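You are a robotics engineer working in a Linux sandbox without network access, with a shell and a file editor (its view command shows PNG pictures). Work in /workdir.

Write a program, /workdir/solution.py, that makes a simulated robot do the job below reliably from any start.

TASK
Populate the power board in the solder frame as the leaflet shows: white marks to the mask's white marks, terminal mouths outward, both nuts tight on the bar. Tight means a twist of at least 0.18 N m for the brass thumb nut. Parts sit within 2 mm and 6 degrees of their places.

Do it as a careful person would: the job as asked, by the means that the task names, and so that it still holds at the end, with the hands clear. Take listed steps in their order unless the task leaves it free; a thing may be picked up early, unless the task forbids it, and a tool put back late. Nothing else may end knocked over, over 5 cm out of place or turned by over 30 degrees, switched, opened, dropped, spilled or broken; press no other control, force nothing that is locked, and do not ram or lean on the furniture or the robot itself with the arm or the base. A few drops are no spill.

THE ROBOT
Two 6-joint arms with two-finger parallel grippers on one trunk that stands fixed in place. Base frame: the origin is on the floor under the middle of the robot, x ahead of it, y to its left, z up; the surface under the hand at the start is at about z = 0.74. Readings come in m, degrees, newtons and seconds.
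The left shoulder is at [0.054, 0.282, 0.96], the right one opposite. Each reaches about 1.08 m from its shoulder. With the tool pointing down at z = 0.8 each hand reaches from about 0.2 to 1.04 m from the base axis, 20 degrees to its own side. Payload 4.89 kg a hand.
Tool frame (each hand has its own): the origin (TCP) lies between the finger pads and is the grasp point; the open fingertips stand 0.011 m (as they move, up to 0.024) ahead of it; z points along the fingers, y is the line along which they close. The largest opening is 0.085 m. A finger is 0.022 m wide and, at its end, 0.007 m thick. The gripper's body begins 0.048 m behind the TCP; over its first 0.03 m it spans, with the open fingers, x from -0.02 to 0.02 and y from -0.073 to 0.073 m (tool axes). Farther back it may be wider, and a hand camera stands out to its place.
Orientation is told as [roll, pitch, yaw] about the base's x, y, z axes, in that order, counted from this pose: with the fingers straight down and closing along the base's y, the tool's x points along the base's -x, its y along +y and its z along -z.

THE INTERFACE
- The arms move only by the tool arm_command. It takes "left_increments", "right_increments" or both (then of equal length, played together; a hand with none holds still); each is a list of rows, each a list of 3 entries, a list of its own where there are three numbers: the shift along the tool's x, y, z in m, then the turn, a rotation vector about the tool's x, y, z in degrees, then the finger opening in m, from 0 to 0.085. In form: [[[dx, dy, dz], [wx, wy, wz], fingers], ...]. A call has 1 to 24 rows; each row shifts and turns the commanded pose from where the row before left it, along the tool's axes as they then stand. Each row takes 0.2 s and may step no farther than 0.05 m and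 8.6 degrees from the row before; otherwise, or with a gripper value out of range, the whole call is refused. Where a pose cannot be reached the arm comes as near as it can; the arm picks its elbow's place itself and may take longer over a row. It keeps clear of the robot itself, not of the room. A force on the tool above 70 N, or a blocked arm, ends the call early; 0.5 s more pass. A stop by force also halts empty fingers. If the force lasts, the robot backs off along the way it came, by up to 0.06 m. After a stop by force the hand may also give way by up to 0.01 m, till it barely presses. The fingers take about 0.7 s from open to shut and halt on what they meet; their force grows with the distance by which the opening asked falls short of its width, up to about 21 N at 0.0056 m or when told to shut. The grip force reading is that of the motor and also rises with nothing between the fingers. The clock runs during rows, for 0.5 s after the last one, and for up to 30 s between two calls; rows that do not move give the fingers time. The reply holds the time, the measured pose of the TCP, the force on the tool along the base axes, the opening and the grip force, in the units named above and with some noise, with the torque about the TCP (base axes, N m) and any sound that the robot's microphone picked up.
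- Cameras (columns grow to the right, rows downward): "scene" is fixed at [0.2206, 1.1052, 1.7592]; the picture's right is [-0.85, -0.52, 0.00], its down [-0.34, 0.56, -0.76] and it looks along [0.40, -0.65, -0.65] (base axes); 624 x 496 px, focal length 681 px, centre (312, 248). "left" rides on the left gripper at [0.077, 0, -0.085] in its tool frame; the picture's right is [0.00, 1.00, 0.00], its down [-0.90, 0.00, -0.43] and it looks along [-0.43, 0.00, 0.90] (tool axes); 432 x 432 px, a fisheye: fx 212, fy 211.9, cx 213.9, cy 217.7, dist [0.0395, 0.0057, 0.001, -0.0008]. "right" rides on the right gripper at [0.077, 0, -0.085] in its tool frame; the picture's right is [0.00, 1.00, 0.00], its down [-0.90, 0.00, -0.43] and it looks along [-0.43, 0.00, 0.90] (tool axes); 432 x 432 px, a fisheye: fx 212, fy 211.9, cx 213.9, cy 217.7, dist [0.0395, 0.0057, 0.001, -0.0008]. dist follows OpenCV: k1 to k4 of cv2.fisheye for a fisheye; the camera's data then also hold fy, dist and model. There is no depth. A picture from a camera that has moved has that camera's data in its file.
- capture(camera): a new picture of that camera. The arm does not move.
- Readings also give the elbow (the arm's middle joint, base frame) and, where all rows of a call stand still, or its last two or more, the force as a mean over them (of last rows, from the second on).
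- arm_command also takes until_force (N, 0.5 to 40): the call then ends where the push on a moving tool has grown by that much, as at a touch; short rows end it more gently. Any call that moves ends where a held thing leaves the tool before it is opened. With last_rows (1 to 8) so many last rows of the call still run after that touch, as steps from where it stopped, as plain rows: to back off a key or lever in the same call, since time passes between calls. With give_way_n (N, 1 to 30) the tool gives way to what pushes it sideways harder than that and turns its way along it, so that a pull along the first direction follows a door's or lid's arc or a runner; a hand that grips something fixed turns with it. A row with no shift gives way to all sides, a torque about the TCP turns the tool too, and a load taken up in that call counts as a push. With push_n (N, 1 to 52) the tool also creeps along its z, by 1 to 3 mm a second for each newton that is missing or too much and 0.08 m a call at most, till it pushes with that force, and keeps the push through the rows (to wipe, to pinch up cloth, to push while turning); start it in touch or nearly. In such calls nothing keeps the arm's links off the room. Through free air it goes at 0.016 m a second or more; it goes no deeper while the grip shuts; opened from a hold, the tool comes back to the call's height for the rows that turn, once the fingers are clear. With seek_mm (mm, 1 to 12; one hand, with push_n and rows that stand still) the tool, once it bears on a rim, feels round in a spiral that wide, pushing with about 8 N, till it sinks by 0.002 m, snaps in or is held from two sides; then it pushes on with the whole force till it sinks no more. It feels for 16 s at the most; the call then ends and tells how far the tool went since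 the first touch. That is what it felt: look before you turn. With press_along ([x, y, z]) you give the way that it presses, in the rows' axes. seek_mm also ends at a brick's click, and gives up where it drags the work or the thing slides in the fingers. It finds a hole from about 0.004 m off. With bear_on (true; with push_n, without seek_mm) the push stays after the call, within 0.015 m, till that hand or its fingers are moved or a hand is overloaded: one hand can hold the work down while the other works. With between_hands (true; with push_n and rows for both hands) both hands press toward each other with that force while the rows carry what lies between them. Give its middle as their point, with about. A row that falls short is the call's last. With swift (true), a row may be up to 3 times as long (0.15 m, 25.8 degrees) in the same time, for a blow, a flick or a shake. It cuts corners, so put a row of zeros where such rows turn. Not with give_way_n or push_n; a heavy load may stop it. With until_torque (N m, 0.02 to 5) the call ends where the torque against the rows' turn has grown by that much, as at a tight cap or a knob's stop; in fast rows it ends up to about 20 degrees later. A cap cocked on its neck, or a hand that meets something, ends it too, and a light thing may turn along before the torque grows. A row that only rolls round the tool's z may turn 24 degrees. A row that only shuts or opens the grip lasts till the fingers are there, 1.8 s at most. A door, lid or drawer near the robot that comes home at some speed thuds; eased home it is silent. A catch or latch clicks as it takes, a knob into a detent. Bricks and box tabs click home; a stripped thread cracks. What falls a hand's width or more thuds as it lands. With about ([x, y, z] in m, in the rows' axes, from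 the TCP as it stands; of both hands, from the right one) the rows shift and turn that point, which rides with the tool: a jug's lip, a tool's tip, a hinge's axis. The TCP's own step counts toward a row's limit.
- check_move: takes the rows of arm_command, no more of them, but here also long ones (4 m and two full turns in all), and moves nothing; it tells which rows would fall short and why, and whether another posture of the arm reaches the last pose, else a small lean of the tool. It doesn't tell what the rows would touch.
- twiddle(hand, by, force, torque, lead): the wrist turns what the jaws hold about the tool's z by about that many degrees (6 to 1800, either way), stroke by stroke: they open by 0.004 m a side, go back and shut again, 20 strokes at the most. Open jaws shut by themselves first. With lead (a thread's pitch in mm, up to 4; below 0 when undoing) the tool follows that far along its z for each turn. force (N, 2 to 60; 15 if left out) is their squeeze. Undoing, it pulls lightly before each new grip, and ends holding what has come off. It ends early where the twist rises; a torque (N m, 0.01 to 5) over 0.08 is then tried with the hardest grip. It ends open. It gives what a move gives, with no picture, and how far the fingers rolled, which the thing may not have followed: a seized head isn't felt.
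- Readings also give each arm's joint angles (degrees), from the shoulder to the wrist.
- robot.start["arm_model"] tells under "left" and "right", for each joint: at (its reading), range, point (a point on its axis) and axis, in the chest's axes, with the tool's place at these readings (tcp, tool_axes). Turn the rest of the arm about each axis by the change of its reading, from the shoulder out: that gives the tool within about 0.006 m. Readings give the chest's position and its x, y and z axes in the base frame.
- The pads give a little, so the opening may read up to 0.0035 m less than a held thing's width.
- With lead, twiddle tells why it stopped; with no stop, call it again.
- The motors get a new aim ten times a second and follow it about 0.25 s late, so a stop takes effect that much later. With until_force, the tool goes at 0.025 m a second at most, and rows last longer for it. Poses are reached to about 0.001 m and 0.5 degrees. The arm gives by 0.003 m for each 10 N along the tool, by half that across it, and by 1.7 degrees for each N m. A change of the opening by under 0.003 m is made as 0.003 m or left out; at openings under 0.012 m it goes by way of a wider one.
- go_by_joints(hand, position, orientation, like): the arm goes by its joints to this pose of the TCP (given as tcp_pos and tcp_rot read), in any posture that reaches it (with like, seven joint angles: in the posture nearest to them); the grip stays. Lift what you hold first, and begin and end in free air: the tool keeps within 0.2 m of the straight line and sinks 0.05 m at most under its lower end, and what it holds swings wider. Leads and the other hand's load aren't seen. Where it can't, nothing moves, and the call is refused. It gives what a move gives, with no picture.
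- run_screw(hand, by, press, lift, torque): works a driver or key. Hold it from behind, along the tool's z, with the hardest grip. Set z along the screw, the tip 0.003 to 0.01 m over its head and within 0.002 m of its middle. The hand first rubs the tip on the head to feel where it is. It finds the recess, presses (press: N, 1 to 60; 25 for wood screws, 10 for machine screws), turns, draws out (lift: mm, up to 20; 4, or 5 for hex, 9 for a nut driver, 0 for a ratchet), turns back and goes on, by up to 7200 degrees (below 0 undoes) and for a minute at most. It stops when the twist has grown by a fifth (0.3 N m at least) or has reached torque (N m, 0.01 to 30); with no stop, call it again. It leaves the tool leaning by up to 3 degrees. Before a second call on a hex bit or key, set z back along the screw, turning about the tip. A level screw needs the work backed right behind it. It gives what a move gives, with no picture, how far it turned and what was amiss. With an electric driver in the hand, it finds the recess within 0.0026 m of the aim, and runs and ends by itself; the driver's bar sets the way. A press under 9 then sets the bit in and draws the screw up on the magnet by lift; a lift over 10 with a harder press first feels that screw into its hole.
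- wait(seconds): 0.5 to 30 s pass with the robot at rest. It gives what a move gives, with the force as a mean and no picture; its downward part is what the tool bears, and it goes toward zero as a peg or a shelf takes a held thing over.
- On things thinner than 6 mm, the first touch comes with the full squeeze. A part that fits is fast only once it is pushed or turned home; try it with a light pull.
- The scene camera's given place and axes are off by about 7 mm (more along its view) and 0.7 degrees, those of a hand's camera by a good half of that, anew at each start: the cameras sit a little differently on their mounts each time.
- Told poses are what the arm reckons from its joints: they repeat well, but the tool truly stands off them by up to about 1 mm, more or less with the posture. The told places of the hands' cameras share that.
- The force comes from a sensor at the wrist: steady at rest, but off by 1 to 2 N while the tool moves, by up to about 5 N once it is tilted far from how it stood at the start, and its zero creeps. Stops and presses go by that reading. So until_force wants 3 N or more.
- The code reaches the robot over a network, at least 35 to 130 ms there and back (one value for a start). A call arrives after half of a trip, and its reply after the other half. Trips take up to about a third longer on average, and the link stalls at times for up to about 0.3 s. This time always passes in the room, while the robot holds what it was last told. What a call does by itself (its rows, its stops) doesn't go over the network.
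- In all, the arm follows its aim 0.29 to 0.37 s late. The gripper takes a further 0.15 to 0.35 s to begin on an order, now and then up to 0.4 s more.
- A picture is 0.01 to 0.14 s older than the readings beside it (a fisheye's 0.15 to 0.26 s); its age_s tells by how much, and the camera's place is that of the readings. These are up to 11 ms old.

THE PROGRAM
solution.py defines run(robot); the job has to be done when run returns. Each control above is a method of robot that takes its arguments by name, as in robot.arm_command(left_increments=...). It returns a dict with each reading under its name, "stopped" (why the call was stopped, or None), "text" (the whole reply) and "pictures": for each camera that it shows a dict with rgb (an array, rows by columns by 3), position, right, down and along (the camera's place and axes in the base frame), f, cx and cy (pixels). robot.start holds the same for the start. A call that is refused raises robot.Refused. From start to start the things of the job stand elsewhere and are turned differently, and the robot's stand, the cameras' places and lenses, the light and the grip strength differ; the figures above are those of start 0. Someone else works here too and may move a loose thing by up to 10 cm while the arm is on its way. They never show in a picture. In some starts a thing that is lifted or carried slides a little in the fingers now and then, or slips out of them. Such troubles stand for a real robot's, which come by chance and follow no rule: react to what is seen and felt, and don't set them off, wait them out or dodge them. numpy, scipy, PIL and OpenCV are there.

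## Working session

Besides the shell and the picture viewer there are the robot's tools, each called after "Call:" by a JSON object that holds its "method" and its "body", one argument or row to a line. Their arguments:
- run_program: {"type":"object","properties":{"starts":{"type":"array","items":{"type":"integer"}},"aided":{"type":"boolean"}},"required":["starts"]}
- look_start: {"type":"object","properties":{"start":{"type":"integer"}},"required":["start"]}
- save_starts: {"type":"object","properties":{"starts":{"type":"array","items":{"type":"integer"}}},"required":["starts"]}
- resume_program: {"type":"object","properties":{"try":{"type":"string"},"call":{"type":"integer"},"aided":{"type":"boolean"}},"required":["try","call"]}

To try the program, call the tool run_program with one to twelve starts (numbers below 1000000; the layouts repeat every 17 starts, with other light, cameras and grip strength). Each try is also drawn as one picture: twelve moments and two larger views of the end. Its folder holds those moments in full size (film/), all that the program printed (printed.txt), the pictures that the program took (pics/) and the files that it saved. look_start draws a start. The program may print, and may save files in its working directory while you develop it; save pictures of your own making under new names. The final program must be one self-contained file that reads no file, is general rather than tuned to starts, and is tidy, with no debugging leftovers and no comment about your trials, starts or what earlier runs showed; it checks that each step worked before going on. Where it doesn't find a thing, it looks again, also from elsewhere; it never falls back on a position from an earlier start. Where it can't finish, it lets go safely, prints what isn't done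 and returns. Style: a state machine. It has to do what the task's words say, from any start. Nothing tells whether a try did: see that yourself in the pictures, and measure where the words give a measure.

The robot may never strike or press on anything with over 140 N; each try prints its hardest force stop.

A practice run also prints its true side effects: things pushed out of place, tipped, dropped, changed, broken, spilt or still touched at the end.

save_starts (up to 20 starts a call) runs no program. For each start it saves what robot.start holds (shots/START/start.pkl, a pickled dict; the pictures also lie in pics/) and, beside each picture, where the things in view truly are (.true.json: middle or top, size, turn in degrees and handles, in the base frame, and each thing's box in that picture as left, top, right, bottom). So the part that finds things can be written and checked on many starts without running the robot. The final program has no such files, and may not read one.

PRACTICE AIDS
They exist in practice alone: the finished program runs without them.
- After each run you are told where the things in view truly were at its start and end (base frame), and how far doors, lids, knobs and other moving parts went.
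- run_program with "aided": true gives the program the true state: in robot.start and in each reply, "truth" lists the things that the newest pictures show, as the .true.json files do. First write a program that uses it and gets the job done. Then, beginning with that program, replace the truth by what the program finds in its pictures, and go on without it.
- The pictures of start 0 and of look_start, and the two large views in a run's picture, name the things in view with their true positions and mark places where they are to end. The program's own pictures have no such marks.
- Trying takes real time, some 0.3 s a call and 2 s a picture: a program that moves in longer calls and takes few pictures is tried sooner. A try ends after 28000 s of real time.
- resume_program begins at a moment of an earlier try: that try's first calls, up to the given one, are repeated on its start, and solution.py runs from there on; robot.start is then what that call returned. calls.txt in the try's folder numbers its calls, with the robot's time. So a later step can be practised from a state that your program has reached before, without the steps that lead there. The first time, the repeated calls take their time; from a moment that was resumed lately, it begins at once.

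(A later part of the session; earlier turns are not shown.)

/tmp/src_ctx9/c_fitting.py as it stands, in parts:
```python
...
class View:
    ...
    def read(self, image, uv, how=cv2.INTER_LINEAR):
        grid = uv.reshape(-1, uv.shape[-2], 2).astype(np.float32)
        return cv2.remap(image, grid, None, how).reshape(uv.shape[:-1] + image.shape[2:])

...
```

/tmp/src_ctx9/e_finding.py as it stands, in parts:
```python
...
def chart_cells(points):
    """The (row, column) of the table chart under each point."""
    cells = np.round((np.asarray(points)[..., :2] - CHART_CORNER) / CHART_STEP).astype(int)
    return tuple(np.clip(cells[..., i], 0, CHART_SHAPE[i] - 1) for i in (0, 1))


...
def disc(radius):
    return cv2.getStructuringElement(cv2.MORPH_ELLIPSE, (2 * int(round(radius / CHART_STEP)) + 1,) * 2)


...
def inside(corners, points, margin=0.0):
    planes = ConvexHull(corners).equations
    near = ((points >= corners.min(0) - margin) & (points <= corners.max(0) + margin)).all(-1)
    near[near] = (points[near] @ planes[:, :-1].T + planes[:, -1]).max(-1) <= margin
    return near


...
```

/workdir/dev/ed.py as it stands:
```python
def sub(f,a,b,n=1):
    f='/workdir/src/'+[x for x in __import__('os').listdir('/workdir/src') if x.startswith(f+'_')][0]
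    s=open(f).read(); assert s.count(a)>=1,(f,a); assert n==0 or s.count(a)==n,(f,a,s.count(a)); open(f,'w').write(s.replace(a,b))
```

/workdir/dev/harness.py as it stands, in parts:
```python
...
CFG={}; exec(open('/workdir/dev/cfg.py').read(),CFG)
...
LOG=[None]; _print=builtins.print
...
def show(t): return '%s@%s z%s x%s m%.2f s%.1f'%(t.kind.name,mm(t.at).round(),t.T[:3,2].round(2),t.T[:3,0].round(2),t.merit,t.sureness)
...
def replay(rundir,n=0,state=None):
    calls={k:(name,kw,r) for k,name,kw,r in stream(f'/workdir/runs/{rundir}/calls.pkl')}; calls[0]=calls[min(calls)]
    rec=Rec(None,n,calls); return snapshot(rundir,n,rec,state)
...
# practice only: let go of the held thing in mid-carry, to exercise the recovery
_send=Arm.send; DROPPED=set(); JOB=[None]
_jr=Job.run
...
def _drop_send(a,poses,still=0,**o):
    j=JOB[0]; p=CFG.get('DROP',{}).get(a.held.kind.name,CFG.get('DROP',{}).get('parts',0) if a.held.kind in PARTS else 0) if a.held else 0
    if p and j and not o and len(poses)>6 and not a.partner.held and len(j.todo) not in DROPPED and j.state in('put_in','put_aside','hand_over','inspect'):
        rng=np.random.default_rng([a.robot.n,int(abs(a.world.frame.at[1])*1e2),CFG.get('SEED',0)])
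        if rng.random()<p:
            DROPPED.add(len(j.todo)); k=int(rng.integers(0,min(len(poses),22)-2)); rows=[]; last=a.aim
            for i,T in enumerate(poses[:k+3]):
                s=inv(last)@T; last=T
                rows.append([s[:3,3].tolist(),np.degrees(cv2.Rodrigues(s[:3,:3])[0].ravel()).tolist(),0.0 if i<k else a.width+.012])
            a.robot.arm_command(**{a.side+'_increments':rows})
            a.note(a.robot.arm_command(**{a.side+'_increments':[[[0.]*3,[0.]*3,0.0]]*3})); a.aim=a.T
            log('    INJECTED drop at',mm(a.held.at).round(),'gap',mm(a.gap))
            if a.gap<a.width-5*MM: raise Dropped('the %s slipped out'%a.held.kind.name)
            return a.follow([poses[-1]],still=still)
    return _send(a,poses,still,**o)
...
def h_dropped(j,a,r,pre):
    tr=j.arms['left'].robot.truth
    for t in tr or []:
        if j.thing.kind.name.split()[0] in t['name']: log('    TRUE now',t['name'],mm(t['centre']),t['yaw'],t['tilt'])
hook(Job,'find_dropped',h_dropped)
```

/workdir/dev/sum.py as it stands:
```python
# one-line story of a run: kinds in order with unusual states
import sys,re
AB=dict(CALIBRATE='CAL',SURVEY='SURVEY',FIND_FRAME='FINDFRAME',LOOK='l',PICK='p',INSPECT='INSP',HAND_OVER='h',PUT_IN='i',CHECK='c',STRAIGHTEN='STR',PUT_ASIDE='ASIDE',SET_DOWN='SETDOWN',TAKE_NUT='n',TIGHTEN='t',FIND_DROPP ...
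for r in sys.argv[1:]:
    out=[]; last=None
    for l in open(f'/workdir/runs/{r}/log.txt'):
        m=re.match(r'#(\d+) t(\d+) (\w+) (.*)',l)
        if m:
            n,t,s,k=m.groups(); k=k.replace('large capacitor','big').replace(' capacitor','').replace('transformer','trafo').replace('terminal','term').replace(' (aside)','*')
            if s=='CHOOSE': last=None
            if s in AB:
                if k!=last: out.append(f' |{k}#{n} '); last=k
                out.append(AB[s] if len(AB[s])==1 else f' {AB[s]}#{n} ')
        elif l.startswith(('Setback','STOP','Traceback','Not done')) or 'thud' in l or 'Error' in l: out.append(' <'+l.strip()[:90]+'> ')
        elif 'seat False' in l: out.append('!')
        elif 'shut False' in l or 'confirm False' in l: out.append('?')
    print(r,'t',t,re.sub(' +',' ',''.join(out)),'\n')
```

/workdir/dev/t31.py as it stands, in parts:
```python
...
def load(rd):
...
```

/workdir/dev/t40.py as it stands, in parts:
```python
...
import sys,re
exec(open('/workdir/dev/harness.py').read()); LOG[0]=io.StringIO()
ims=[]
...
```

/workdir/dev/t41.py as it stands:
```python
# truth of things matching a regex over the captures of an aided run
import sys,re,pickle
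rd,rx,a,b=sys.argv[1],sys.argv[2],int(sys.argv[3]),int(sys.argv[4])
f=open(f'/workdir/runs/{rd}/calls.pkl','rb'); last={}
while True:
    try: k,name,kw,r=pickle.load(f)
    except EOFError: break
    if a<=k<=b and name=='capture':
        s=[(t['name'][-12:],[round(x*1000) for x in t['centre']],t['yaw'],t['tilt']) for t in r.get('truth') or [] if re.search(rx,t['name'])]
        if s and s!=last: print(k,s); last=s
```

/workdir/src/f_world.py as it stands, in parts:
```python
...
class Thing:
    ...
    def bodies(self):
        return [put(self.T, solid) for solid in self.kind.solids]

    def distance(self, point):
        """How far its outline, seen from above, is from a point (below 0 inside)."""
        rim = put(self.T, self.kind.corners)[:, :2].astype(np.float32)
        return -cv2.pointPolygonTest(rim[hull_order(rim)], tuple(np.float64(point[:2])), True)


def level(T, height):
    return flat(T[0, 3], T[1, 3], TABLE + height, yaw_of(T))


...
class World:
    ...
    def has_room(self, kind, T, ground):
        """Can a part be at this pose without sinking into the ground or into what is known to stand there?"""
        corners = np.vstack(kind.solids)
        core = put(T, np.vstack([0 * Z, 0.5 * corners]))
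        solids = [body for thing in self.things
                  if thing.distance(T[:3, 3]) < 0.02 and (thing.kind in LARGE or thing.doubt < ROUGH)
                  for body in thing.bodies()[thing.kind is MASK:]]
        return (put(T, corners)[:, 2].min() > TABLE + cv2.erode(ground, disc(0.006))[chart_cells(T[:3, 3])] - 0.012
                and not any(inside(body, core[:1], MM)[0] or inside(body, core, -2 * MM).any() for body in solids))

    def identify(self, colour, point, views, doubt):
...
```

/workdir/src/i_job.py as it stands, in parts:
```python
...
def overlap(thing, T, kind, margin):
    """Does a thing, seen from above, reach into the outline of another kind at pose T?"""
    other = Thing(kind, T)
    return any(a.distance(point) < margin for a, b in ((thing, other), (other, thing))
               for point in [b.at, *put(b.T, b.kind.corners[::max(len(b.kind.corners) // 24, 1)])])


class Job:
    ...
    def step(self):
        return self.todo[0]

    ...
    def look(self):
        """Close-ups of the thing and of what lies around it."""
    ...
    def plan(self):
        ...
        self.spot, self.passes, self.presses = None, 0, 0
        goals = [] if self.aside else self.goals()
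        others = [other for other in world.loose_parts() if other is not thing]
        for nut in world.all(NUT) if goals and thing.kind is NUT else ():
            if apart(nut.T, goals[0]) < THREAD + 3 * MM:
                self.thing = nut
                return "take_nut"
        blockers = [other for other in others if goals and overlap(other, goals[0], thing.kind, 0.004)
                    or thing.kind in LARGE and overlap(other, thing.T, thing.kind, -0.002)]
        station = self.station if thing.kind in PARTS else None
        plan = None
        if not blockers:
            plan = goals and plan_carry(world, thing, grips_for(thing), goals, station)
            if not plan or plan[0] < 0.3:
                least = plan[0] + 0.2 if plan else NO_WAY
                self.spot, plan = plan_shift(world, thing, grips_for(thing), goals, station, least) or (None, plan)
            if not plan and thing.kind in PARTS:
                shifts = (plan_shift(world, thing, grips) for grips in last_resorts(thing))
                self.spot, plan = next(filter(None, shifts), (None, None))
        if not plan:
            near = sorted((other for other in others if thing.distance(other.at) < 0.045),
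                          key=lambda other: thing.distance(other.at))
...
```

View /workdir/v/a.png

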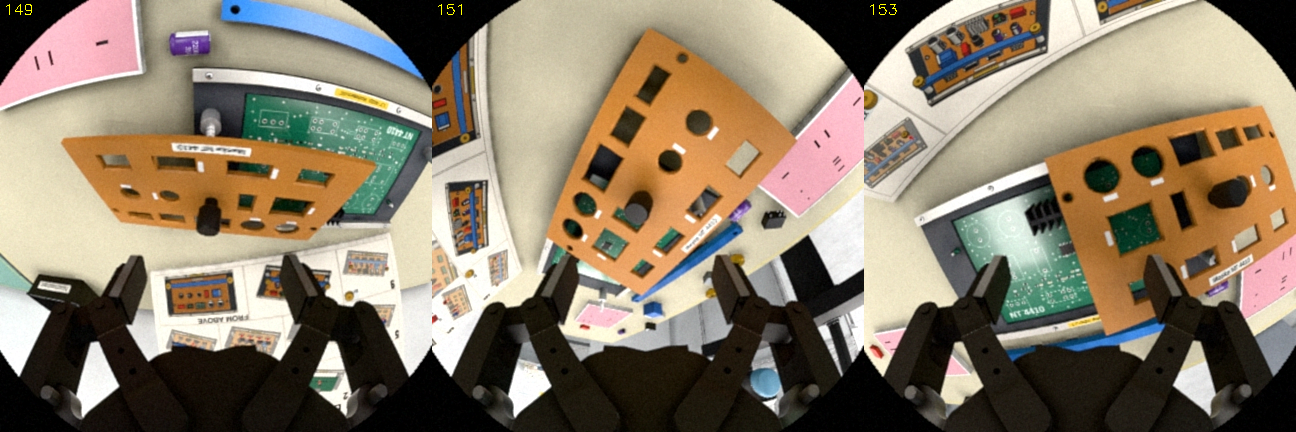

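```bash
cd /workdir; cat > /tmp/e2.py <<'EOF'
exec(open('/workdir/dev/ed.py').read())
sub('f','''        corners = np.vstack(kind.solids)
        core = put(T, np.vstack([0 * Z, 0.5 * corners]))
        solids = [body for thing in self.things
                  if thing.distance(T[:3, 3]) < 0.02 and (thing.kind in LARGE or thing.doubt < ROUGH)
                  for body in thing.bodies()[thing.kind is MASK:]]
        return (put(T, corners)[:, 2].min() > TABLE + cv2.erode(ground, disc(0.006))[chart_cells(T[:3, 3])] - 0.012
                and not any(inside(body, core[:1], MM)[0] or inside(body, core, -2 * MM).any() for body in solids))
''','''        corners, at = np.vstack(kind.solids), T[:3, 3]
        near = [thing for thing in self.things if thing.distance(at) < 0.02 and (thing.kind in LARGE or thing.doubt < ROUGH)]
        return (put(T, corners)[:, 2].min() > TABLE + cv2.erode(ground, disc(0.006))[chart_cells(at)] - 0.012
                and not any(thing.kind in (BOARD, MASK) and thing.covers(at) for thing in near)
                and not any(inside(body, at[None], MM)[0] or inside(body, put(T, 0.5 * corners), -2 * MM).any()
                            for thing in near for body in thing.bodies()[thing.kind is MASK:]))
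''')
sub('f','''

def level(T, height):''','''
    def covers(self, point):
        """Is the point under this plate?"""
        return self.distance(point) < 0 and put(inv(self.T), point)[2] < 0


def level(T, height):''')
sub('i','''                    or thing.kind in LARGE and overlap(other, thing.T, thing.kind, -0.002)]
        station = self.station if thing.kind in PARTS else None
        plan = None
        if not blockers:
''','''                    or thing.kind in LARGE and overlap(other, thing.T, thing.kind, -0.002)
                    and put(inv(thing.T), other.at)[2] > 0]
        station = self.station if thing.kind in PARTS else None
        plan = None
        if not blockers or self.step.tries > 7:
''')
EOF
python3 /tmp/e2.py; cat > /tmp/t5.py <<'EOF'
exec(open('/workdir/dev/harness.py').read()); LOG[0]=io.StringIO()
j=replay('036_start30',147,'look'); 
_print(j.look(),show(j.thing))
try: _print(j.plan(),j.spot)
except Stop as e: _print(e,j.spot,j.thing.kind.name)
_print('\n'.join(l for l in LOG[0].getvalue().split('\n') if 'None' not in l or 'plan' in l))
EOF
python3 /tmp/t5.py
python3 - <<'EOF'
s=open('/workdir/dev/harness.py').read()
s=s.replace("if p and j and not o and len(poses)>6 and not a.partner.held and len(j.todo) not in DROPPED and","if p and j and not o and len(poses)>CFG.get('ROWS',6) and not a.partner.held and DROPPED.count(len(j.todo))<CFG.get('TIMES',1) and")
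s=s.replace("DROPPED=set()","DROPPED=[]").replace("DROPPED.add(len(j.todo)); k=int(rng.integers(0,min(len(poses),22)-2))","DROPPED.append(len(j.todo)); k=int(rng.integers(0,max(min(len(poses),22)-2,1)))")
s=s.replace("if j.thing.kind.name.split()[0] in t['name']:","if j.thing.kind.name.split()[0] in t['name'].split():")
open('/workdir/dev/harness.py','w').write(s)
EOF
cat > dev/cfg.py <<'EOF'
CROPS=True
SKIP=12
DROP={'bar':0.7}; ROWS=1; TIMES=4
def FIRST(j,G):
    j.todo[:]=[s for s in j.todo if s.kind is G['BAR']]
STOP=lambda j,name,rob: j.setbacks>12 or rob.clock>600
EOF
```

```text
plan mask@[ 877. -149.  782.] z[ 0.29 -0.11  0.95] x[-0.03 -0.99 -0.11] m1.00 s0.0
pick None
#147 t0 LOOK mask
    fit_large mask 3 0.64 [ 0.4 -0.3  0.3] yaw 0.10
    fit_leaning sits mask 0.63
    identify purple [ 756. -168.] purple capacitor@[ 755. -164.  749.] z[-0.02  1.    0.  ] x[ 0.87  0.02 -0.48] m1.31 s0.1
#153 t416 PLAN mask
    plan right tilt 9 w [20.] merit [1.5] spot None
```

Call:
{"method": "run_program", "body": {
  "starts": [35,36,38,39],
  "aided": true
}}

```text
start 35: the program ran to its end; ended at 171 s after 72 calls; force stops 0; side effects: none; picture: runs/037_start35/film.png
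truly, at the start (base frame, m): solder frame middle [0.842, 0.17, 0.769], turned -85.0 degrees; blue transformer middle [0.644, 0.328, 0.756], turned 141.0 degrees; large black capacitor middle [0.606, 0.514, 0.753], turned 71.0 degrees; large black capacitor middle [0.662, 0.135, 0.753], turned 113.0 degrees; upright copper choke middle [0.619, -0.242, 0.757], turned 131.0 degrees; red film capacitor middle [0.613, -0.175, 0.746], turned -70.0 degrees; red film capacitor middle [0.66, 0.193, 0.746], turned 126.0 degrees; purple capacitor middle [0.805, -0.299, 0.749], turned 89.0 degrees; purple capacitor middle [0.801, 0.621, 0.749], turned -51.0 degrees; black relay middle [0.7, 0.347, 0.747], turned -42.0 degrees; black relay middle [0.648, 0.067, 0.753], turned -165.0 degrees; grey terminal block middle [0.631, 0.414, 0.747], turned 72.0 degrees; grey terminal block middle [0.69, -0.007, 0.747], turned 86.0 degrees; bare power board middle [0.939, 0.482, 0.757], turned -98.0 degrees; brown placement mask middle [0.905, -0.154, 0.757], turned -90.0 degrees; blue hold-down bar middle [0.714, 0.143, 0.747], turned -91.0 degrees
truly, at the end (base frame, m): solder frame middle [0.842, 0.17, 0.769], turned -85.0 degrees; blue transformer middle [0.644, 0.328, 0.756], turned 141.0 degrees; large black capacitor middle [0.606, 0.514, 0.753], turned 71.0 degrees; large black capacitor middle [0.662, 0.135, 0.753], turned 113.0 degrees; upright copper choke middle [0.619, -0.242, 0.757], turned 131.0 degrees; red film capacitor middle [0.613, -0.175, 0.746], turned -70.0 degrees; red film capacitor middle [0.66, 0.193, 0.746], turned 126.0 degrees; purple capacitor middle [0.805, -0.299, 0.749], turned 89.0 degrees; purple capacitor middle [0.801, 0.621, 0.749], turned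 -51.0 degrees; black relay middle [0.7, 0.347, 0.747], turned -42.0 degrees; black relay middle [0.648, 0.067, 0.753], turned -165.0 degrees; grey terminal block middle [0.631, 0.414, 0.747], turned 72.0 degrees; grey terminal block middle [0.69, -0.007, 0.747], turned 86.0 degrees; bare power board middle [0.939, 0.482, 0.757], turned -98.0 degrees; brown placement mask middle [0.905, -0.154, 0.757], turned -90.0 degrees; blue hold-down bar middle [0.799, 0.166, 0.78], turned -85.0 degrees
left [] setbacks 0 {} real 373 cpu 148

start 36: the program ran to its end; ended at 605 s after 217 calls; force stops 0; side effects: none; picture: runs/037_start36/film.png
truly, at the start (base frame, m): solder frame middle [0.87, 0.119, 0.769], turned -100.0 degrees; blue transformer middle [0.648, 0.249, 0.756], turned 162.0 degrees; large black capacitor middle [0.614, 0.321, 0.753], turned 115.0 degrees; large black capacitor middle [0.609, -0.155, 0.753], turned 120.0 degrees; upright copper choke middle [0.64, 0.07, 0.757], turned 54.0 degrees; red film capacitor middle [0.746, -0.053, 0.746], turned 78.0 degrees; red film capacitor middle [0.705, 0.053, 0.746], turned 106.0 degrees; purple capacitor middle [0.763, -0.302, 0.749], turned -119.0 degrees; purple capacitor middle [0.724, 0.259, 0.749], turned -63.0 degrees; black relay middle [0.78, 0.506, 0.753], turned 90.0 degrees; black relay middle [0.702, -0.383, 0.753], turned 170.0 degrees; grey terminal block middle [0.68, 0.518, 0.747], turned -23.0 degrees; grey terminal block middle [0.802, -0.209, 0.747], turned -80.0 degrees; bare power board middle [0.9, 0.469, 0.757], turned 93.0 degrees; brown placement mask middle [0.975, -0.286, 0.757], turned 117.0 degrees; blue hold-down bar middle [0.739, 0.117,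 0.747], turned -91.0 degrees
truly, at the end (base frame, m): solder frame middle [0.87, 0.119, 0.769], turned -100.0 degrees; blue transformer middle [0.648, 0.249, 0.756], turned 162.0 degrees; large black capacitor middle [0.614, 0.321, 0.753], turned 115.0 degrees; large black capacitor middle [0.609, -0.155, 0.753], turned 120.0 degrees; upright copper choke middle [0.64, 0.07, 0.757], turned 54.0 degrees; red film capacitor middle [0.807, -0.059, 0.746], turned 79.0 degrees; red film capacitor middle [0.708, 0.08, 0.746], turned 76.0 degrees; purple capacitor middle [0.763, -0.302, 0.749], turned -119.0 degrees; purple capacitor middle [0.724, 0.259, 0.749], turned -63.0 degrees; black relay middle [0.78, 0.506, 0.753], turned 90.0 degrees; black relay middle [0.702, -0.383, 0.753], turned 170.0 degrees; grey terminal block middle [0.68, 0.518, 0.747], turned -23.0 degrees; grey terminal block middle [0.802, -0.209, 0.747], turned -80.0 degrees; bare power board middle [0.9, 0.469, 0.757], turned 93.0 degrees; brown placement mask middle [0.975, -0.286, 0.757], turned 117.0 degrees; blue hold-down bar middle [0.771, 0.124, 0.748], turned -101.0 degrees
left ['bar'] setbacks 2 {'find_dropped': 2, 'look_again': 2, 'put_aside': 3} real 784 cpu 321

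start 38: the program ran to its end; ended at 314 s after 139 calls; force stops 0; side effects: none; picture: runs/037_start38/film.png
truly, at the start (base frame, m): solder frame middle [0.895, 0.15, 0.769], turned -90.0 degrees; blue transformer middle [1.045, 0.265, 0.756], turned 60.0 degrees; large black capacitor middle [1.021, 0.341, 0.752], turned 162.0 degrees; large black capacitor middle [0.678, -0.159, 0.753], turned 24.0 degrees; upright copper choke middle [0.854, -0.178, 0.757], turned -78.0 degrees; red film capacitor middle [0.857, -0.064, 0.746], turned -127.0 degrees; red film capacitor middle [0.654, 0.375, 0.746], turned -160.0 degrees; purple capacitor middle [1.03, -0.005, 0.749], turned -6.0 degrees; purple capacitor middle [0.678, 0.097, 0.749], turned -52.0 degrees; black relay middle [0.698, 0.287, 0.753], turned 91.0 degrees; black relay middle [0.797, -0.224, 0.76], turned 158.0 degrees; grey terminal block middle [0.662, 0.441, 0.747], turned 17.0 degrees; grey terminal block middle [0.659, -0.071, 0.747], turned -41.0 degrees; bare power board middle [0.969, 0.483, 0.757], turned -74.0 degrees; brown placement mask middle [0.994, -0.165, 0.757], turned -118.0 degrees; blue hold-down bar middle [0.767, 0.177, 0.747], turned -90.0 degrees
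truly, at the end (base frame, m): solder frame middle [0.895, 0.15, 0.769], turned -90.0 degrees; blue transformer middle [1.045, 0.265, 0.756], turned 60.0 degrees; large black capacitor middle [1.021, 0.341, 0.752], turned 162.0 degrees; large black capacitor middle [0.678, -0.159, 0.753], turned 24.0 degrees; upright copper choke middle [0.854, -0.178, 0.757], turned -78.0 degrees; red film capacitor middle [0.857, -0.064, 0.746], turned -127.0 degrees; red film capacitor middle [0.654, 0.375, 0.746], turned -160.0 degrees; purple capacitor middle [1.03, -0.005, 0.749], turned -6.0 degrees; purple capacitor middle [0.678, 0.097, 0.749], turned -52.0 degrees; black relay middle [0.698, 0.287, 0.753], turned 91.0 degrees; black relay middle [0.797, -0.224, 0.76], turned 158.0 degrees; grey terminal block middle [0.662, 0.441, 0.747], turned 17.0 degrees; grey terminal block middle [0.659, -0.071, 0.747], turned -41.0 degrees; bare power board middle [0.969, 0.483, 0.757], turned -74.0 degrees; brown placement mask middle [0.994, -0.165, 0.757], turned -118.0 degrees; blue hold-down bar middle [0.794, 0.169, 0.747], turned -90.0 degrees
left ['bar'] setbacks 1 {'find_dropped': 1} real 488 cpu 170

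start 39: the program ran to its end; ended at 165 s after 72 calls; force stops 0; side effects: none; picture: runs/037_start39/film.png
truly, at the start (base frame, m): solder frame middle [0.9, 0.058, 0.769], turned -97.0 degrees; blue transformer middle [0.829, 0.531, 0.756], turned 4.0 degrees; large black capacitor middle [0.731, 0.075, 0.753], turned -96.0 degrees; large black capacitor middle [0.684, -0.078, 0.753], turned -115.0 degrees; upright copper choke middle [1.034, -0.009, 0.757], turned 136.0 degrees; red film capacitor middle [0.736, -0.42, 0.746], turned -145.0 degrees; red film capacitor middle [0.678, 0.264, 0.746], turned 128.0 degrees; purple capacitor middle [0.673, -0.109, 0.749], turned 103.0 degrees; purple capacitor middle [0.66, 0.371, 0.749], turned 140.0 degrees; black relay middle [0.796, 0.471, 0.753], turned -25.0 degrees; black relay middle [0.678, -0.281, 0.753], turned 107.0 degrees; grey terminal block middle [0.711, 0.456, 0.752], turned -83.0 degrees; grey terminal block middle [0.804, -0.369, 0.747], turned 129.0 degrees; bare power board middle [0.93, 0.389, 0.757], turned -89.0 degrees; brown placement mask middle [0.944, -0.259, 0.757], turned -88.0 degrees; blue hold-down bar middle [0.769, 0.099, 0.747], turned -88.0 degrees
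truly, at the end (base frame, m): solder frame middle [0.9, 0.058, 0.769], turned -97.0 degrees; blue transformer middle [0.829, 0.531, 0.756], turned 4.0 degrees; large black capacitor middle [0.731, 0.075, 0.753], turned -96.0 degrees; large black capacitor middle [0.684, -0.078, 0.753], turned -115.0 degrees; upright copper choke middle [1.034, -0.009, 0.757], turned 136.0 degrees; red film capacitor middle [0.736, -0.42, 0.746], turned -145.0 degrees; red film capacitor middle [0.678, 0.264, 0.746], turned 128.0 degrees; purple capacitor middle [0.673, -0.109, 0.749], turned 103.0 degrees; purple capacitor middle [0.66, 0.371, 0.749], turned 140.0 degrees; black relay middle [0.796, 0.471, 0.753], turned -25.0 degrees; black relay middle [0.678, -0.281, 0.753], turned 107.0 degrees; grey terminal block middle [0.711, 0.456, 0.752], turned -83.0 degrees; grey terminal block middle [0.804, -0.369, 0.747], turned 129.0 degrees; bare power board middle [0.93, 0.389, 0.757], turned -89.0 degrees; brown placement mask middle [0.944, -0.259, 0.757], turned -88.0 degrees; blue hold-down bar middle [0.856, 0.063, 0.78], turned -97.0 degrees
left [] setbacks 0 {} real 352 cpu 129
```

```bash
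cd /workdir; python3 dev/sum.py 037_start36 037_start38 | cut -c1-700; for s in 36 38; do awk '/^#/{n=substr($1,2)+0} n>=60' runs/037_start$s/log.txt | grep -E "^#|INJ|TRUE|confirm|shut|feel|seat|sits [0-9]" | grep -v -E "CHOOSE|CARRY" | cut -c1-100 | head -40; done; python3 dev/t41.py 037_start36 'down bar' 60 300 | cut -c1-100 | head -20; python3 dev/t41.py 037_start38 'down bar' 60 300 | head
```

```text
037_start36 t 593  |board#0 CAL#0 |bar#51 lpi <Setback in state put_in: the bar slipped out> DROPPED#66 |bar#73 lp?lp?lpi <Setback in state put_in: the bar slipped out> DROPPED#114 |bar#121 l |film*#127 lp ASIDE#142 |bar#148 l |film*#154 lp ASIDE#170 |bar#176 l |relay*#182 l |bar#190 l |film*#196 lp ASIDE#211 <STOP stop rule>  

037_start38 t 314  |board#0 CAL#0 |bar#51 lpi <Setback in state put_in: the bar slipped out> DROPPED#66 |bar#73 l |bar#79 l |bar#85 l |bar#91 l |bar#97 l |bar#103 l |bar#109 l |bar#115 l |bar#121 l |bar#127 l |bar#133 l <STOP SKIPPED bar> <STOP stuck>  

#64 t149 PUT_IN bar
    INJECTED drop at [827. 126. 816.] gap 0.0
#66 t153 FIND_DROPPED bar
    TRUE now blue hold-down bar [753. 122. 748.] -99.0 90
#73 t166 LOOK bar
#79 t185 PLAN bar
#79 t185 PICK bar
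    confirm True [ 0.8 -0.  -0. ]
    feel short 0.2
    shut False gap 10.1 width 16.0 F [ 0.  -0.1  0.5]
#86 t207 LOOK_AGAIN bar
#86 t207 LOOK bar
#92 t219 PLAN bar
#92 t219 PICK bar
    confirm True [1.4 1.5 0. ]
    feel short 0.3
    shut False gap 10.1 width 16.0 F [-0.2 -0.4  0.4]
#99 t244 LOOK_AGAIN bar
#99 t244 LOOK bar
#105 t257 PLAN bar
#105 t257 PICK bar
    confirm True [ 0.8 -0.7  0.1]
    feel short 0.4
    shut True gap 13.7 width 16.0 F [-0.3 -0.6  1.1]
#112 t294 PUT_IN bar
    INJECTED drop at [828. 127. 816.] gap 0.0
#114 t297 FIND_DROPPED bar
    TRUE now blue hold-down bar [771. 124. 748.] -101.0 90
#121 t311 LOOK bar
#127 t331 PLAN bar
#127 t331 LOOK film capacitor (aside)
#135 t346 PLAN film capacitor (aside)
#135 t346 PICK film capacitor (aside)
    confirm True [ 0.3  0.1 -0.1]
    feel short 0.1
    shut True gap 26.8 width 27.0 F [-0.3 -0.6  0.4]
#142 t361 PUT_ASIDE film capacitor (aside)
    feel short 1.3 3.0
#148 t371 LOOK bar
#154 t386 PLAN bar
#64 t147 PUT_IN bar
    INJECTED drop at [850. 150. 816.] gap 0.0
#66 t150 FIND_DROPPED bar
    TRUE now blue hold-down bar [794. 169. 747.] -90.0 0
#73 t163 LOOK bar
#79 t181 PLAN bar
#79 t181 LOOK bar
#85 t194 PLAN bar
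#85 t194 LOOK bar
#91 t208 PLAN bar
#91 t208 LOOK bar
#97 t221 PLAN bar
#97 t221 LOOK bar
#103 t234 PLAN bar
#103 t234 LOOK bar
#109 t247 PLAN bar
#109 t247 LOOK bar
#115 t260 PLAN bar
#115 t260 LOOK bar
#121 t274 PLAN bar
#121 t274 LOOK bar
#127 t287 PLAN bar
#127 t287 LOOK bar
#133 t300 PLAN bar
#133 t300 LOOK bar
#139 t314 PLAN bar
64 [('old-down bar', [740, 117, 819], -91.0, 0)]
69 [('old-down bar', [753, 122, 748], -99.0, 90)]
88 [('old-down bar', [756, 121, 748], -98.0, 90)]
101 [('old-down bar', [759, 120, 748], -99.0, 90)]
112 [('old-down bar', [761, 121, 819], -97.0, 89)]
117 [('old-down bar', [771, 124, 748], -101.0, 90)]
64 [('old-down bar', [767, 177, 819], -90.0, 0)]
69 [('old-down bar', [794, 169, 747], -90.0, 0)]
```

```bash
cd /workdir; python3 - <<'EOF'
import cv2,numpy as np,glob
ims=[]
for r,ns in (('037_start36',(75,77,79)),('037_start38',(75,77,79))):
    import pickle
    f=open(f'runs/{r}/calls.pkl','rb'); row=[]
    while True:
        try: k,name,kw,rep=pickle.load(f)
        except EOFError: break
        if name=='capture' and 73<k<=79: row.append(cv2.resize(cv2.imdecode(list(rep['pictures'].values())[0]['rgb'],1)[:,:,::-1],None,fx=1.25,fy=1.25,interpolation=cv2.INTER_CUBIC))
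    ims.append(np.hstack(row[:3]))
cv2.imwrite('v/a.png',np.vstack(ims))
EOF
cat src/b_robot_model.py
```

```text
# ---------------------------------------------------------------- the arms and the grippers

SIDES = ("left", "right")
TABLE = 0.74
HAND_DOWN = np.diag([-1.0, 1.0, -1.0])
LENS = np.array([0.077, 0.0, -0.085])
LENS_AXES = np.array([[0, 1, 0], [-0.9027, 0, -0.4302], [-0.4302, 0, 0.9027]]).T
HIP = np.array([0.06, 0.42, 0.96])
UPPER_ARM, FOREARM, ARM_OFFSET, WRIST_LINK, TOOL_LENGTH = 0.425, 0.392, 0.134, 0.1, 0.242
WRIST_RADIUS, WIDEST = 0.06, 0.085


def tool_pose(position, rpy):
    return pose(Rotation.from_euler("xyz", rpy, degrees=True).as_matrix() @ HAND_DOWN, position)


def posture(side, T):
    """Inverse kinematics for a stack of tool poses: the joints that matter, the reach to spare and the
    height of the wrist's underside."""
    mirror = np.array([1, 1 if side == "left" else -1, 1])
    x, z = T[..., :3, 0] * mirror, T[..., :3, 2] * mirror
    centre = T[..., :3, 3] * mirror - TOOL_LENGTH * z - HIP
    radius = np.maximum(np.hypot(centre[..., 0], centre[..., 1]), ARM_OFFSET)
    heading = np.degrees(np.arctan2(centre[..., 1], centre[..., 0]) + np.arcsin(ARM_OFFSET / radius))
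    out, across = around(heading), around(heading + 90)
    link = unit(np.cross(z, across))
    wrist = centre - WRIST_LINK * link
    far, high = np.sum(wrist * out, -1), wrist[..., 2]
    stretch = np.hypot(far, high)
    return dict(spare=np.minimum(UPPER_ARM + FOREARM - stretch, stretch - 0.25),
                swing=np.degrees(np.arcsin(np.clip(np.sum(z * across, -1), -1, 1))),
                nod=np.degrees(np.arctan2(link[..., 2], np.sum(link * out, -1))),
                roll=np.degrees(np.arctan2(np.sum(x * np.cross(z, link), -1), -np.sum(x * link, -1))),
                underside=np.minimum(high, centre[..., 2]) + HIP[2] - WRIST_RADIUS,
                centre=(centre + HIP) * mirror, across=across * mirror)


def reaches(side, T, spare=0.006):
    q = posture(side, T)
    return ((q["spare"] > spare) & (q["underside"] > TABLE + 0.04)
            & (abs(q["swing"]) < 72) & (abs(q["nod"]) < 80) & (abs(q["roll"]) < 166))


def tip_reach(gap):
    """How far the fingertips stand ahead of the TCP at this opening."""
    return np.sqrt(0.0571 ** 2 - (gap / 2 - 0.0055) ** 2) - 0.0325


def block(xs, ys, zs):
    return np.array([[x, y, z] for x in xs for y in ys for z in zs], float)


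def drum(radius, z0, z1, sides=32, at=(0, 0)):
    ring = around(np.arange(sides) * 360 / sides) * radius + [*at, 0]
    return np.vstack([ring + z0 * Z, ring + z1 * Z])


def gripper_pieces(gap):
    """The gripper as convex pieces (their corners in the tool frame); the two pads come first."""
    h, tip = gap / 2 / MM, tip_reach(gap) / MM
    knuckle = -68 - 20 * (gap / WIDEST) ** 1.3
    finger = [
        block((-11, 11), (h, h + 7), (tip - 38, tip)),
        np.vstack([block((-8, 8), (h + 6, h + 11.5), [tip - 5.5]), block((-9, 9), (h + 6, h + 14.5), (tip - 15, tip - 38))]),
        np.vstack([block((-10, 10), (h + 6, h + 14.5), [tip - 29]),
                   block((-13.5, 13.5), (h + 1, h + 31), (tip - 47, tip - 56))]),
        np.vstack([block((-18, 18), (h + 1.5, h + 14), (tip - 39, tip - 50)), block((-20, 20), (7, 20), (-72, -84))]),
        np.vstack([block((-12, 12), (h + 19, h + 31), (tip - 46, tip - 56)),
                   block((-12, 12), (30, 69), (knuckle - 7, knuckle + 6))])]
    pieces = [piece * [1, sign, 1] for piece in finger for sign in (1, -1)]
    pieces += [np.vstack([block((-17, 17), (-22, 22), [-51]), block((-20, 20), (-42, 42), (-82, -100))]),
               drum(39, -290, -97, 12),
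               block((-58, -30), (-20, 20), (-140, -88)),
               block((-17, 17), (-17, 17), (-36, -2)) @ LENS_AXES.T + LENS / MM,
               np.vstack([block([36], (-8, 8), (-132, -118)), block([85], (-8, 8), (-108, -94))])]
    return [piece * MM for piece in pieces]
```

View /workdir/v/a.png

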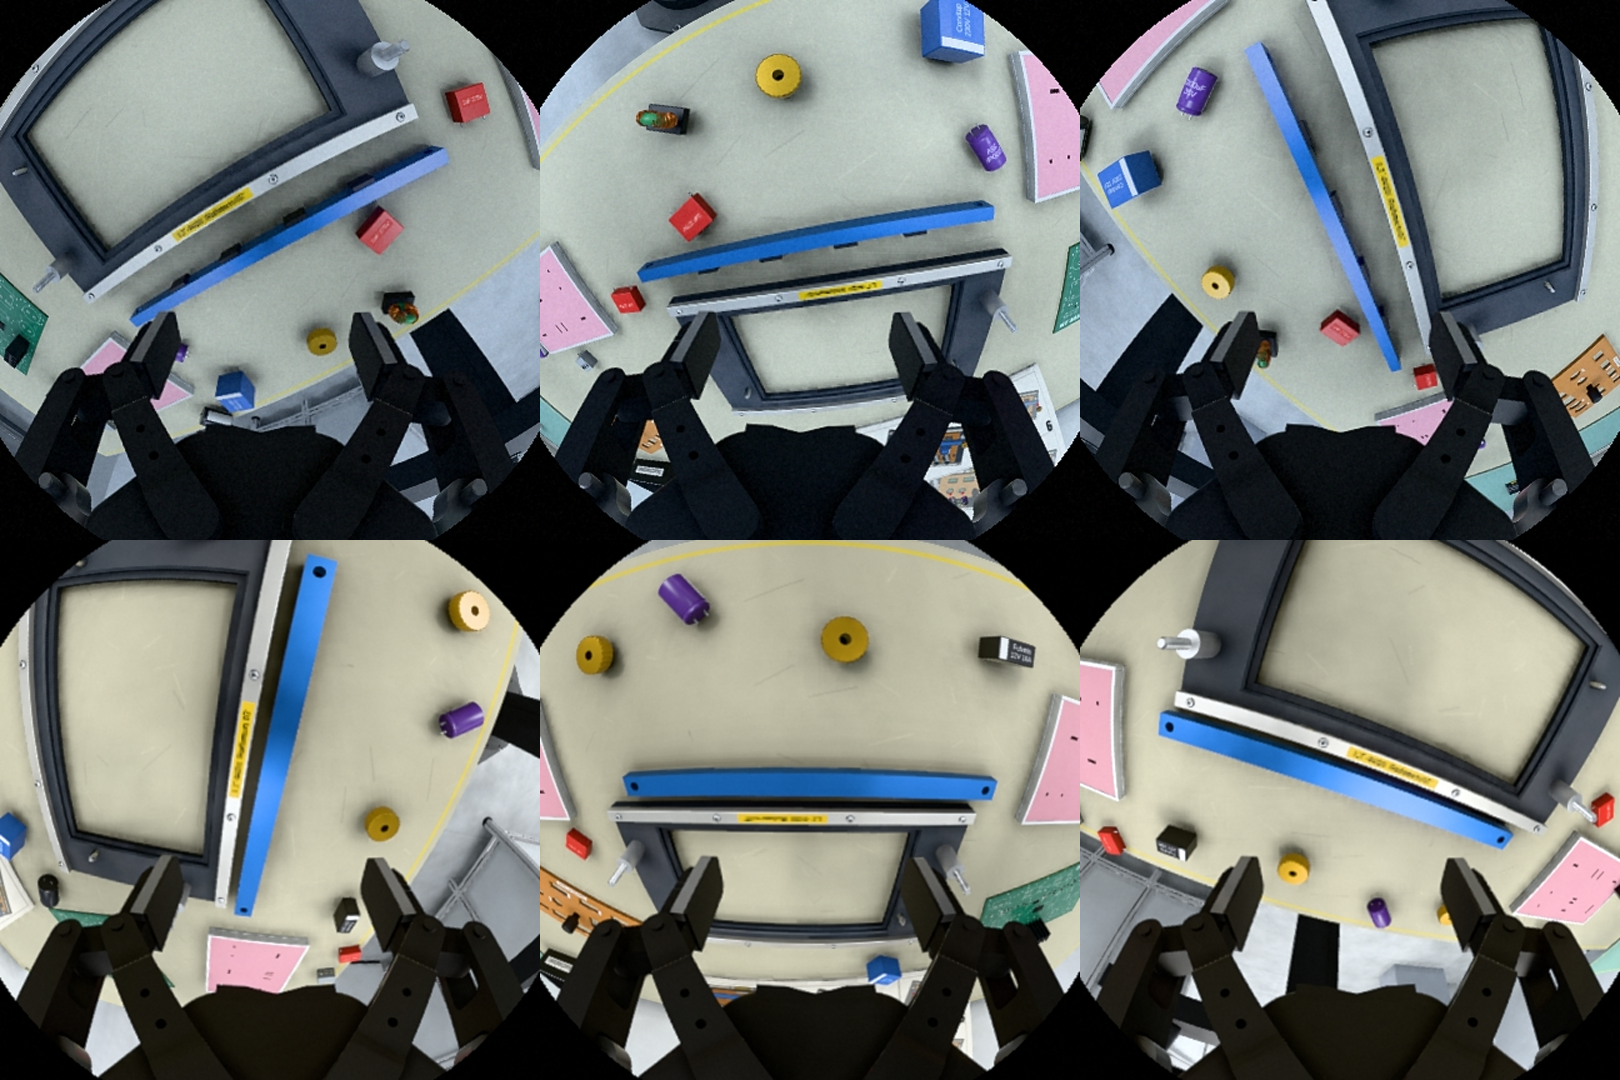

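```bash
cd /workdir; grep -n "def carry" -A18 src/i_job.py; sed -n 1,130p src/c_fitting.py
```

```text
303:    def carry(self):
304-        """Decide from how the thing sits in the fingers: put it down with this grip, or pass it to the other hand."""
305-        arm, goals = self.use(self.arm), self.goals()
306-        held, relief = Grips([inv(arm.grip)], [arm.width], [1.0]), Relief(self.world, goals[0][:3, 3], self.thing)
307-        value, which = rate_place(arm.side, goals, held, relief, -0.3 * MM if self.spot is None else -3 * MM, 0.0)
308-        self.passing = None
309-        if self.thing.kind in PARTS and self.spot is None and self.passes < 3 and value[0] < (-0.9 if self.passes else -0.4):
310-            grips = grips_of(self.thing.kind, False)
311-            pair = best_handover(arm.side, held, np.zeros(1), grips,
312-                                 rate_place(arm.partner.side, goals, grips, relief)[0], self.station)
313-            if pair and pair[0] > value[0] + 0.8:
314-                self.passing = (grips[[pair[2]]], pair[3])
315-                return "hand_over"
316-        if value[0] < NO_WAY / 2:
317-            return "set_down"
318-        self.goal = inv(self.world.frame.T) @ goals[which[0]]
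319-        return "put_in" if self.spot is None else "put_aside"
320-
321-    def inspect(self):

# ---------------------------------------------------------------- pictures and outline fitting


def hull_order(points):
    return cv2.convexHull(np.asarray(points, np.float32), returnPoints=False).ravel()


def along_loop(corners, step, trim=0.0):
    """Evenly spread points on a closed line, and the line's direction at each."""
    span = np.roll(corners, -1, 0) - corners
    length = np.linalg.norm(span, axis=1)
    ends = np.cumsum(length)
    s = np.arange(step / 2, ends[-1], step)
    k = np.searchsorted(ends, s)
    rest = ends[k] - s
    keep = (length[k] < 4 * trim) | (np.minimum(rest, length[k] - rest) >= trim)
    way = unit(span[k])
    return (corners[k] + way * (length[k] - rest)[:, None])[keep], way[keep]


def hull_seen_from(corners, eye):
    """The corners of a convex body that make up its outline, in order."""
    ahead = unit(corners.mean(0) - eye)
    side = unit(np.cross(ahead, [0.6, 0.48, 0.64] if abs(ahead @ [0.6, 0.48, 0.64]) < 0.9 else X))
    ray = corners - eye
    depth = np.maximum(ray @ ahead, 1e-3)
    return corners[hull_order(1000 * np.c_[ray @ side, ray @ np.cross(ahead, side)] / depth[:, None])]


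class Body:
    """A convex body, told by its corners; its edges in a picture are its outline."""

    def __init__(self, corners, tone=None, step=0.8):
        self.corners, self.tone, self.step = corners * MM, tone, step * MM

    def edges(self, eye):
        points, way = along_loop(hull_seen_from(self.corners, eye), self.step, 1.2 * MM)
        outward = unit(np.cross(way, points - eye))
        return points, way, outward * np.sign(np.sum(outward * (points - self.corners.mean(0)), 1))[:, None]


class Rim:
    """The edge of a plate or of a hole in it; levels are the (outward step, height) of its profile."""

    def __init__(self, outline, levels, tone, hole=False, step=2.5):
        self.points, self.way = along_loop(np.c_[outline, np.zeros(len(outline))] * MM, step * MM, 1.2 * MM)
        self.outward = np.cross(self.way, Z) * (-1 if hole else 1)
        self.levels, self.tone = np.array(levels, float) * MM, tone

    def edges(self, eye):
        ray = eye - self.points - self.levels[0, 1] * Z
        slope = np.sum(ray * self.outward, 1) / np.maximum(ray[:, 2], 1e-3)
        level = self.levels[np.argmax(self.levels[:, 0] - slope[:, None] * self.levels[:, 1], 1)]
        return self.points + self.outward * level[:, :1] + Z * level[:, 1:], self.way, self.outward


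def oblong(width, depth, at=(0, 0)):
    return np.array([[-1, -1], [1, -1], [1, 1], [-1, 1]]) * [width / 2, depth / 2] + at


def circle(diameter, at=(0, 0)):
    return around(np.arange(0, 360, 7.5))[:, :2] * diameter / 2 + at


TABLE_COLOUR = np.array([190.0, 190.0, 169.0])


def all_of(*terms):
    return np.clip(np.minimum.reduce(terms), -1, 1)


def colour_evidence(rgb, name):
    """From -1 to 1: how surely each pixel of a balanced picture has one of the named colours.

    A name that ends in "?" is that of a print: it counts neither for a pixel nor against it.
    """
    r, g, b = np.moveaxis(rgb + 10, -1, 0)
    warm, cool, light = np.log(r / g), np.log(b / g), np.maximum(np.maximum(r, g), b) - 10
    rules = dict(
        table=lambda: all_of((0.075 - np.hypot(warm, cool + 0.115)) / 0.025, (light - 80) / 20),
        white=lambda: all_of((0.13 - abs(warm)) / 0.04, (0.11 - abs(cool - 0.05)) / 0.03, (light - 110) / 25),
        grey=lambda: all_of((0.13 - abs(cool - warm - 0.14)) / 0.06, (0.11 - abs(warm + 0.06)) / 0.04,
                            (light - 50) / 25),
        black=lambda: all_of((92 - light) / 25, (0.5 - abs(warm)) / 0.15, (0.6 - abs(cool)) / 0.15),
        slate=lambda: all_of((135 - light) / 25, (0.45 - abs(warm)) / 0.1, (0.25 - abs(cool - 0.15)) / 0.08),
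        red=lambda: all_of((warm - 0.52) / 0.15, (cool + 0.45) / 0.15, (0.3 - cool) / 0.15),
        pink=lambda: all_of((0.17 - abs(warm - 0.29)) / 0.06, (0.13 - abs(cool - 0.09)) / 0.05, (light - 110) / 25),
        purple=lambda: all_of((cool - 0.3) / 0.12, (warm - 0.02) / 0.1, (light - 45) / 20),
        blue=lambda: all_of((cool - 0.2) / 0.08, (-0.17 - warm) / 0.12, (light - 70) / 20),
        green=lambda: all_of((-0.22 - warm) / 0.12, (0.08 - cool) / 0.08, (light - 55) / 20),
        orange=lambda: all_of((warm - 0.2) / 0.08, (-0.25 - cool) / 0.12, (cool + 0.35 + 2.2 * warm) / 0.2),
        coil=lambda: all_of((np.maximum(warm, 0) - cool - 0.24) / 0.08,
                            np.maximum((0.26 - warm) / 0.08, (130 - light) / 20), (0.6 - warm - 0.4 * cool) / 0.15),
        brass=lambda: all_of((-0.28 - 2.4 * abs(warm - 0.12) - cool) / 0.15, (light - 55) / 20))
    return np.maximum.reduce([0.6 * rules[word[:-1]]() - 0.4 if word.endswith("?") else rules[word]()
                              for word in name.split()]).astype(np.float32)


class View:
    """One picture of a hand camera with its pose, and the part of it that nothing blocks."""

    def __init__(self, picture, mount=np.eye(4)):
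        self.rgb = picture["rgb"].astype(np.float32)
        self.maps = {}
        u, _, vt = np.linalg.svd(np.array([picture[k] for k in ("right", "down", "along")], float).T)
        self.told = pose(u @ vt, picture["position"])
        self.focal = float(picture["f"]), float(picture["fy"])
        self.middle = float(picture["cx"]), float(picture["cy"])
        self.bend = [float(k) for k in picture["dist"]]
        self.free = np.zeros(self.rgb.shape[:2], np.uint8)
        cv2.circle(self.free, tuple(np.round(self.middle).astype(int)), int(self.focal[0] * 1.08), 1, -1)
        self.free[:4] = self.free[-4:] = self.free[:, :4] = self.free[:, -4:] = 0
        self.mount(mount)

    def mount(self, correction):
        self.T = self.told @ correction
        self.eye = self.T[:3, 3]

    def moved(self, step):
        """The same picture, as if the camera had been carried along by this step."""
        other = copy.copy(self)
        other.told = step @ self.told
        other.mount(inv(self.told) @ self.T)
        return other

    def table_tint(self, start, widths):
        """The logs of the table's red and blue over its green, and its green, as this camera shows them."""
        sample = cv2.blur(self.rgb, (3, 3))[::4, ::4][self.free[::4, ::4] > 0]
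        sample = sample[sample.min(1) > 70]
```

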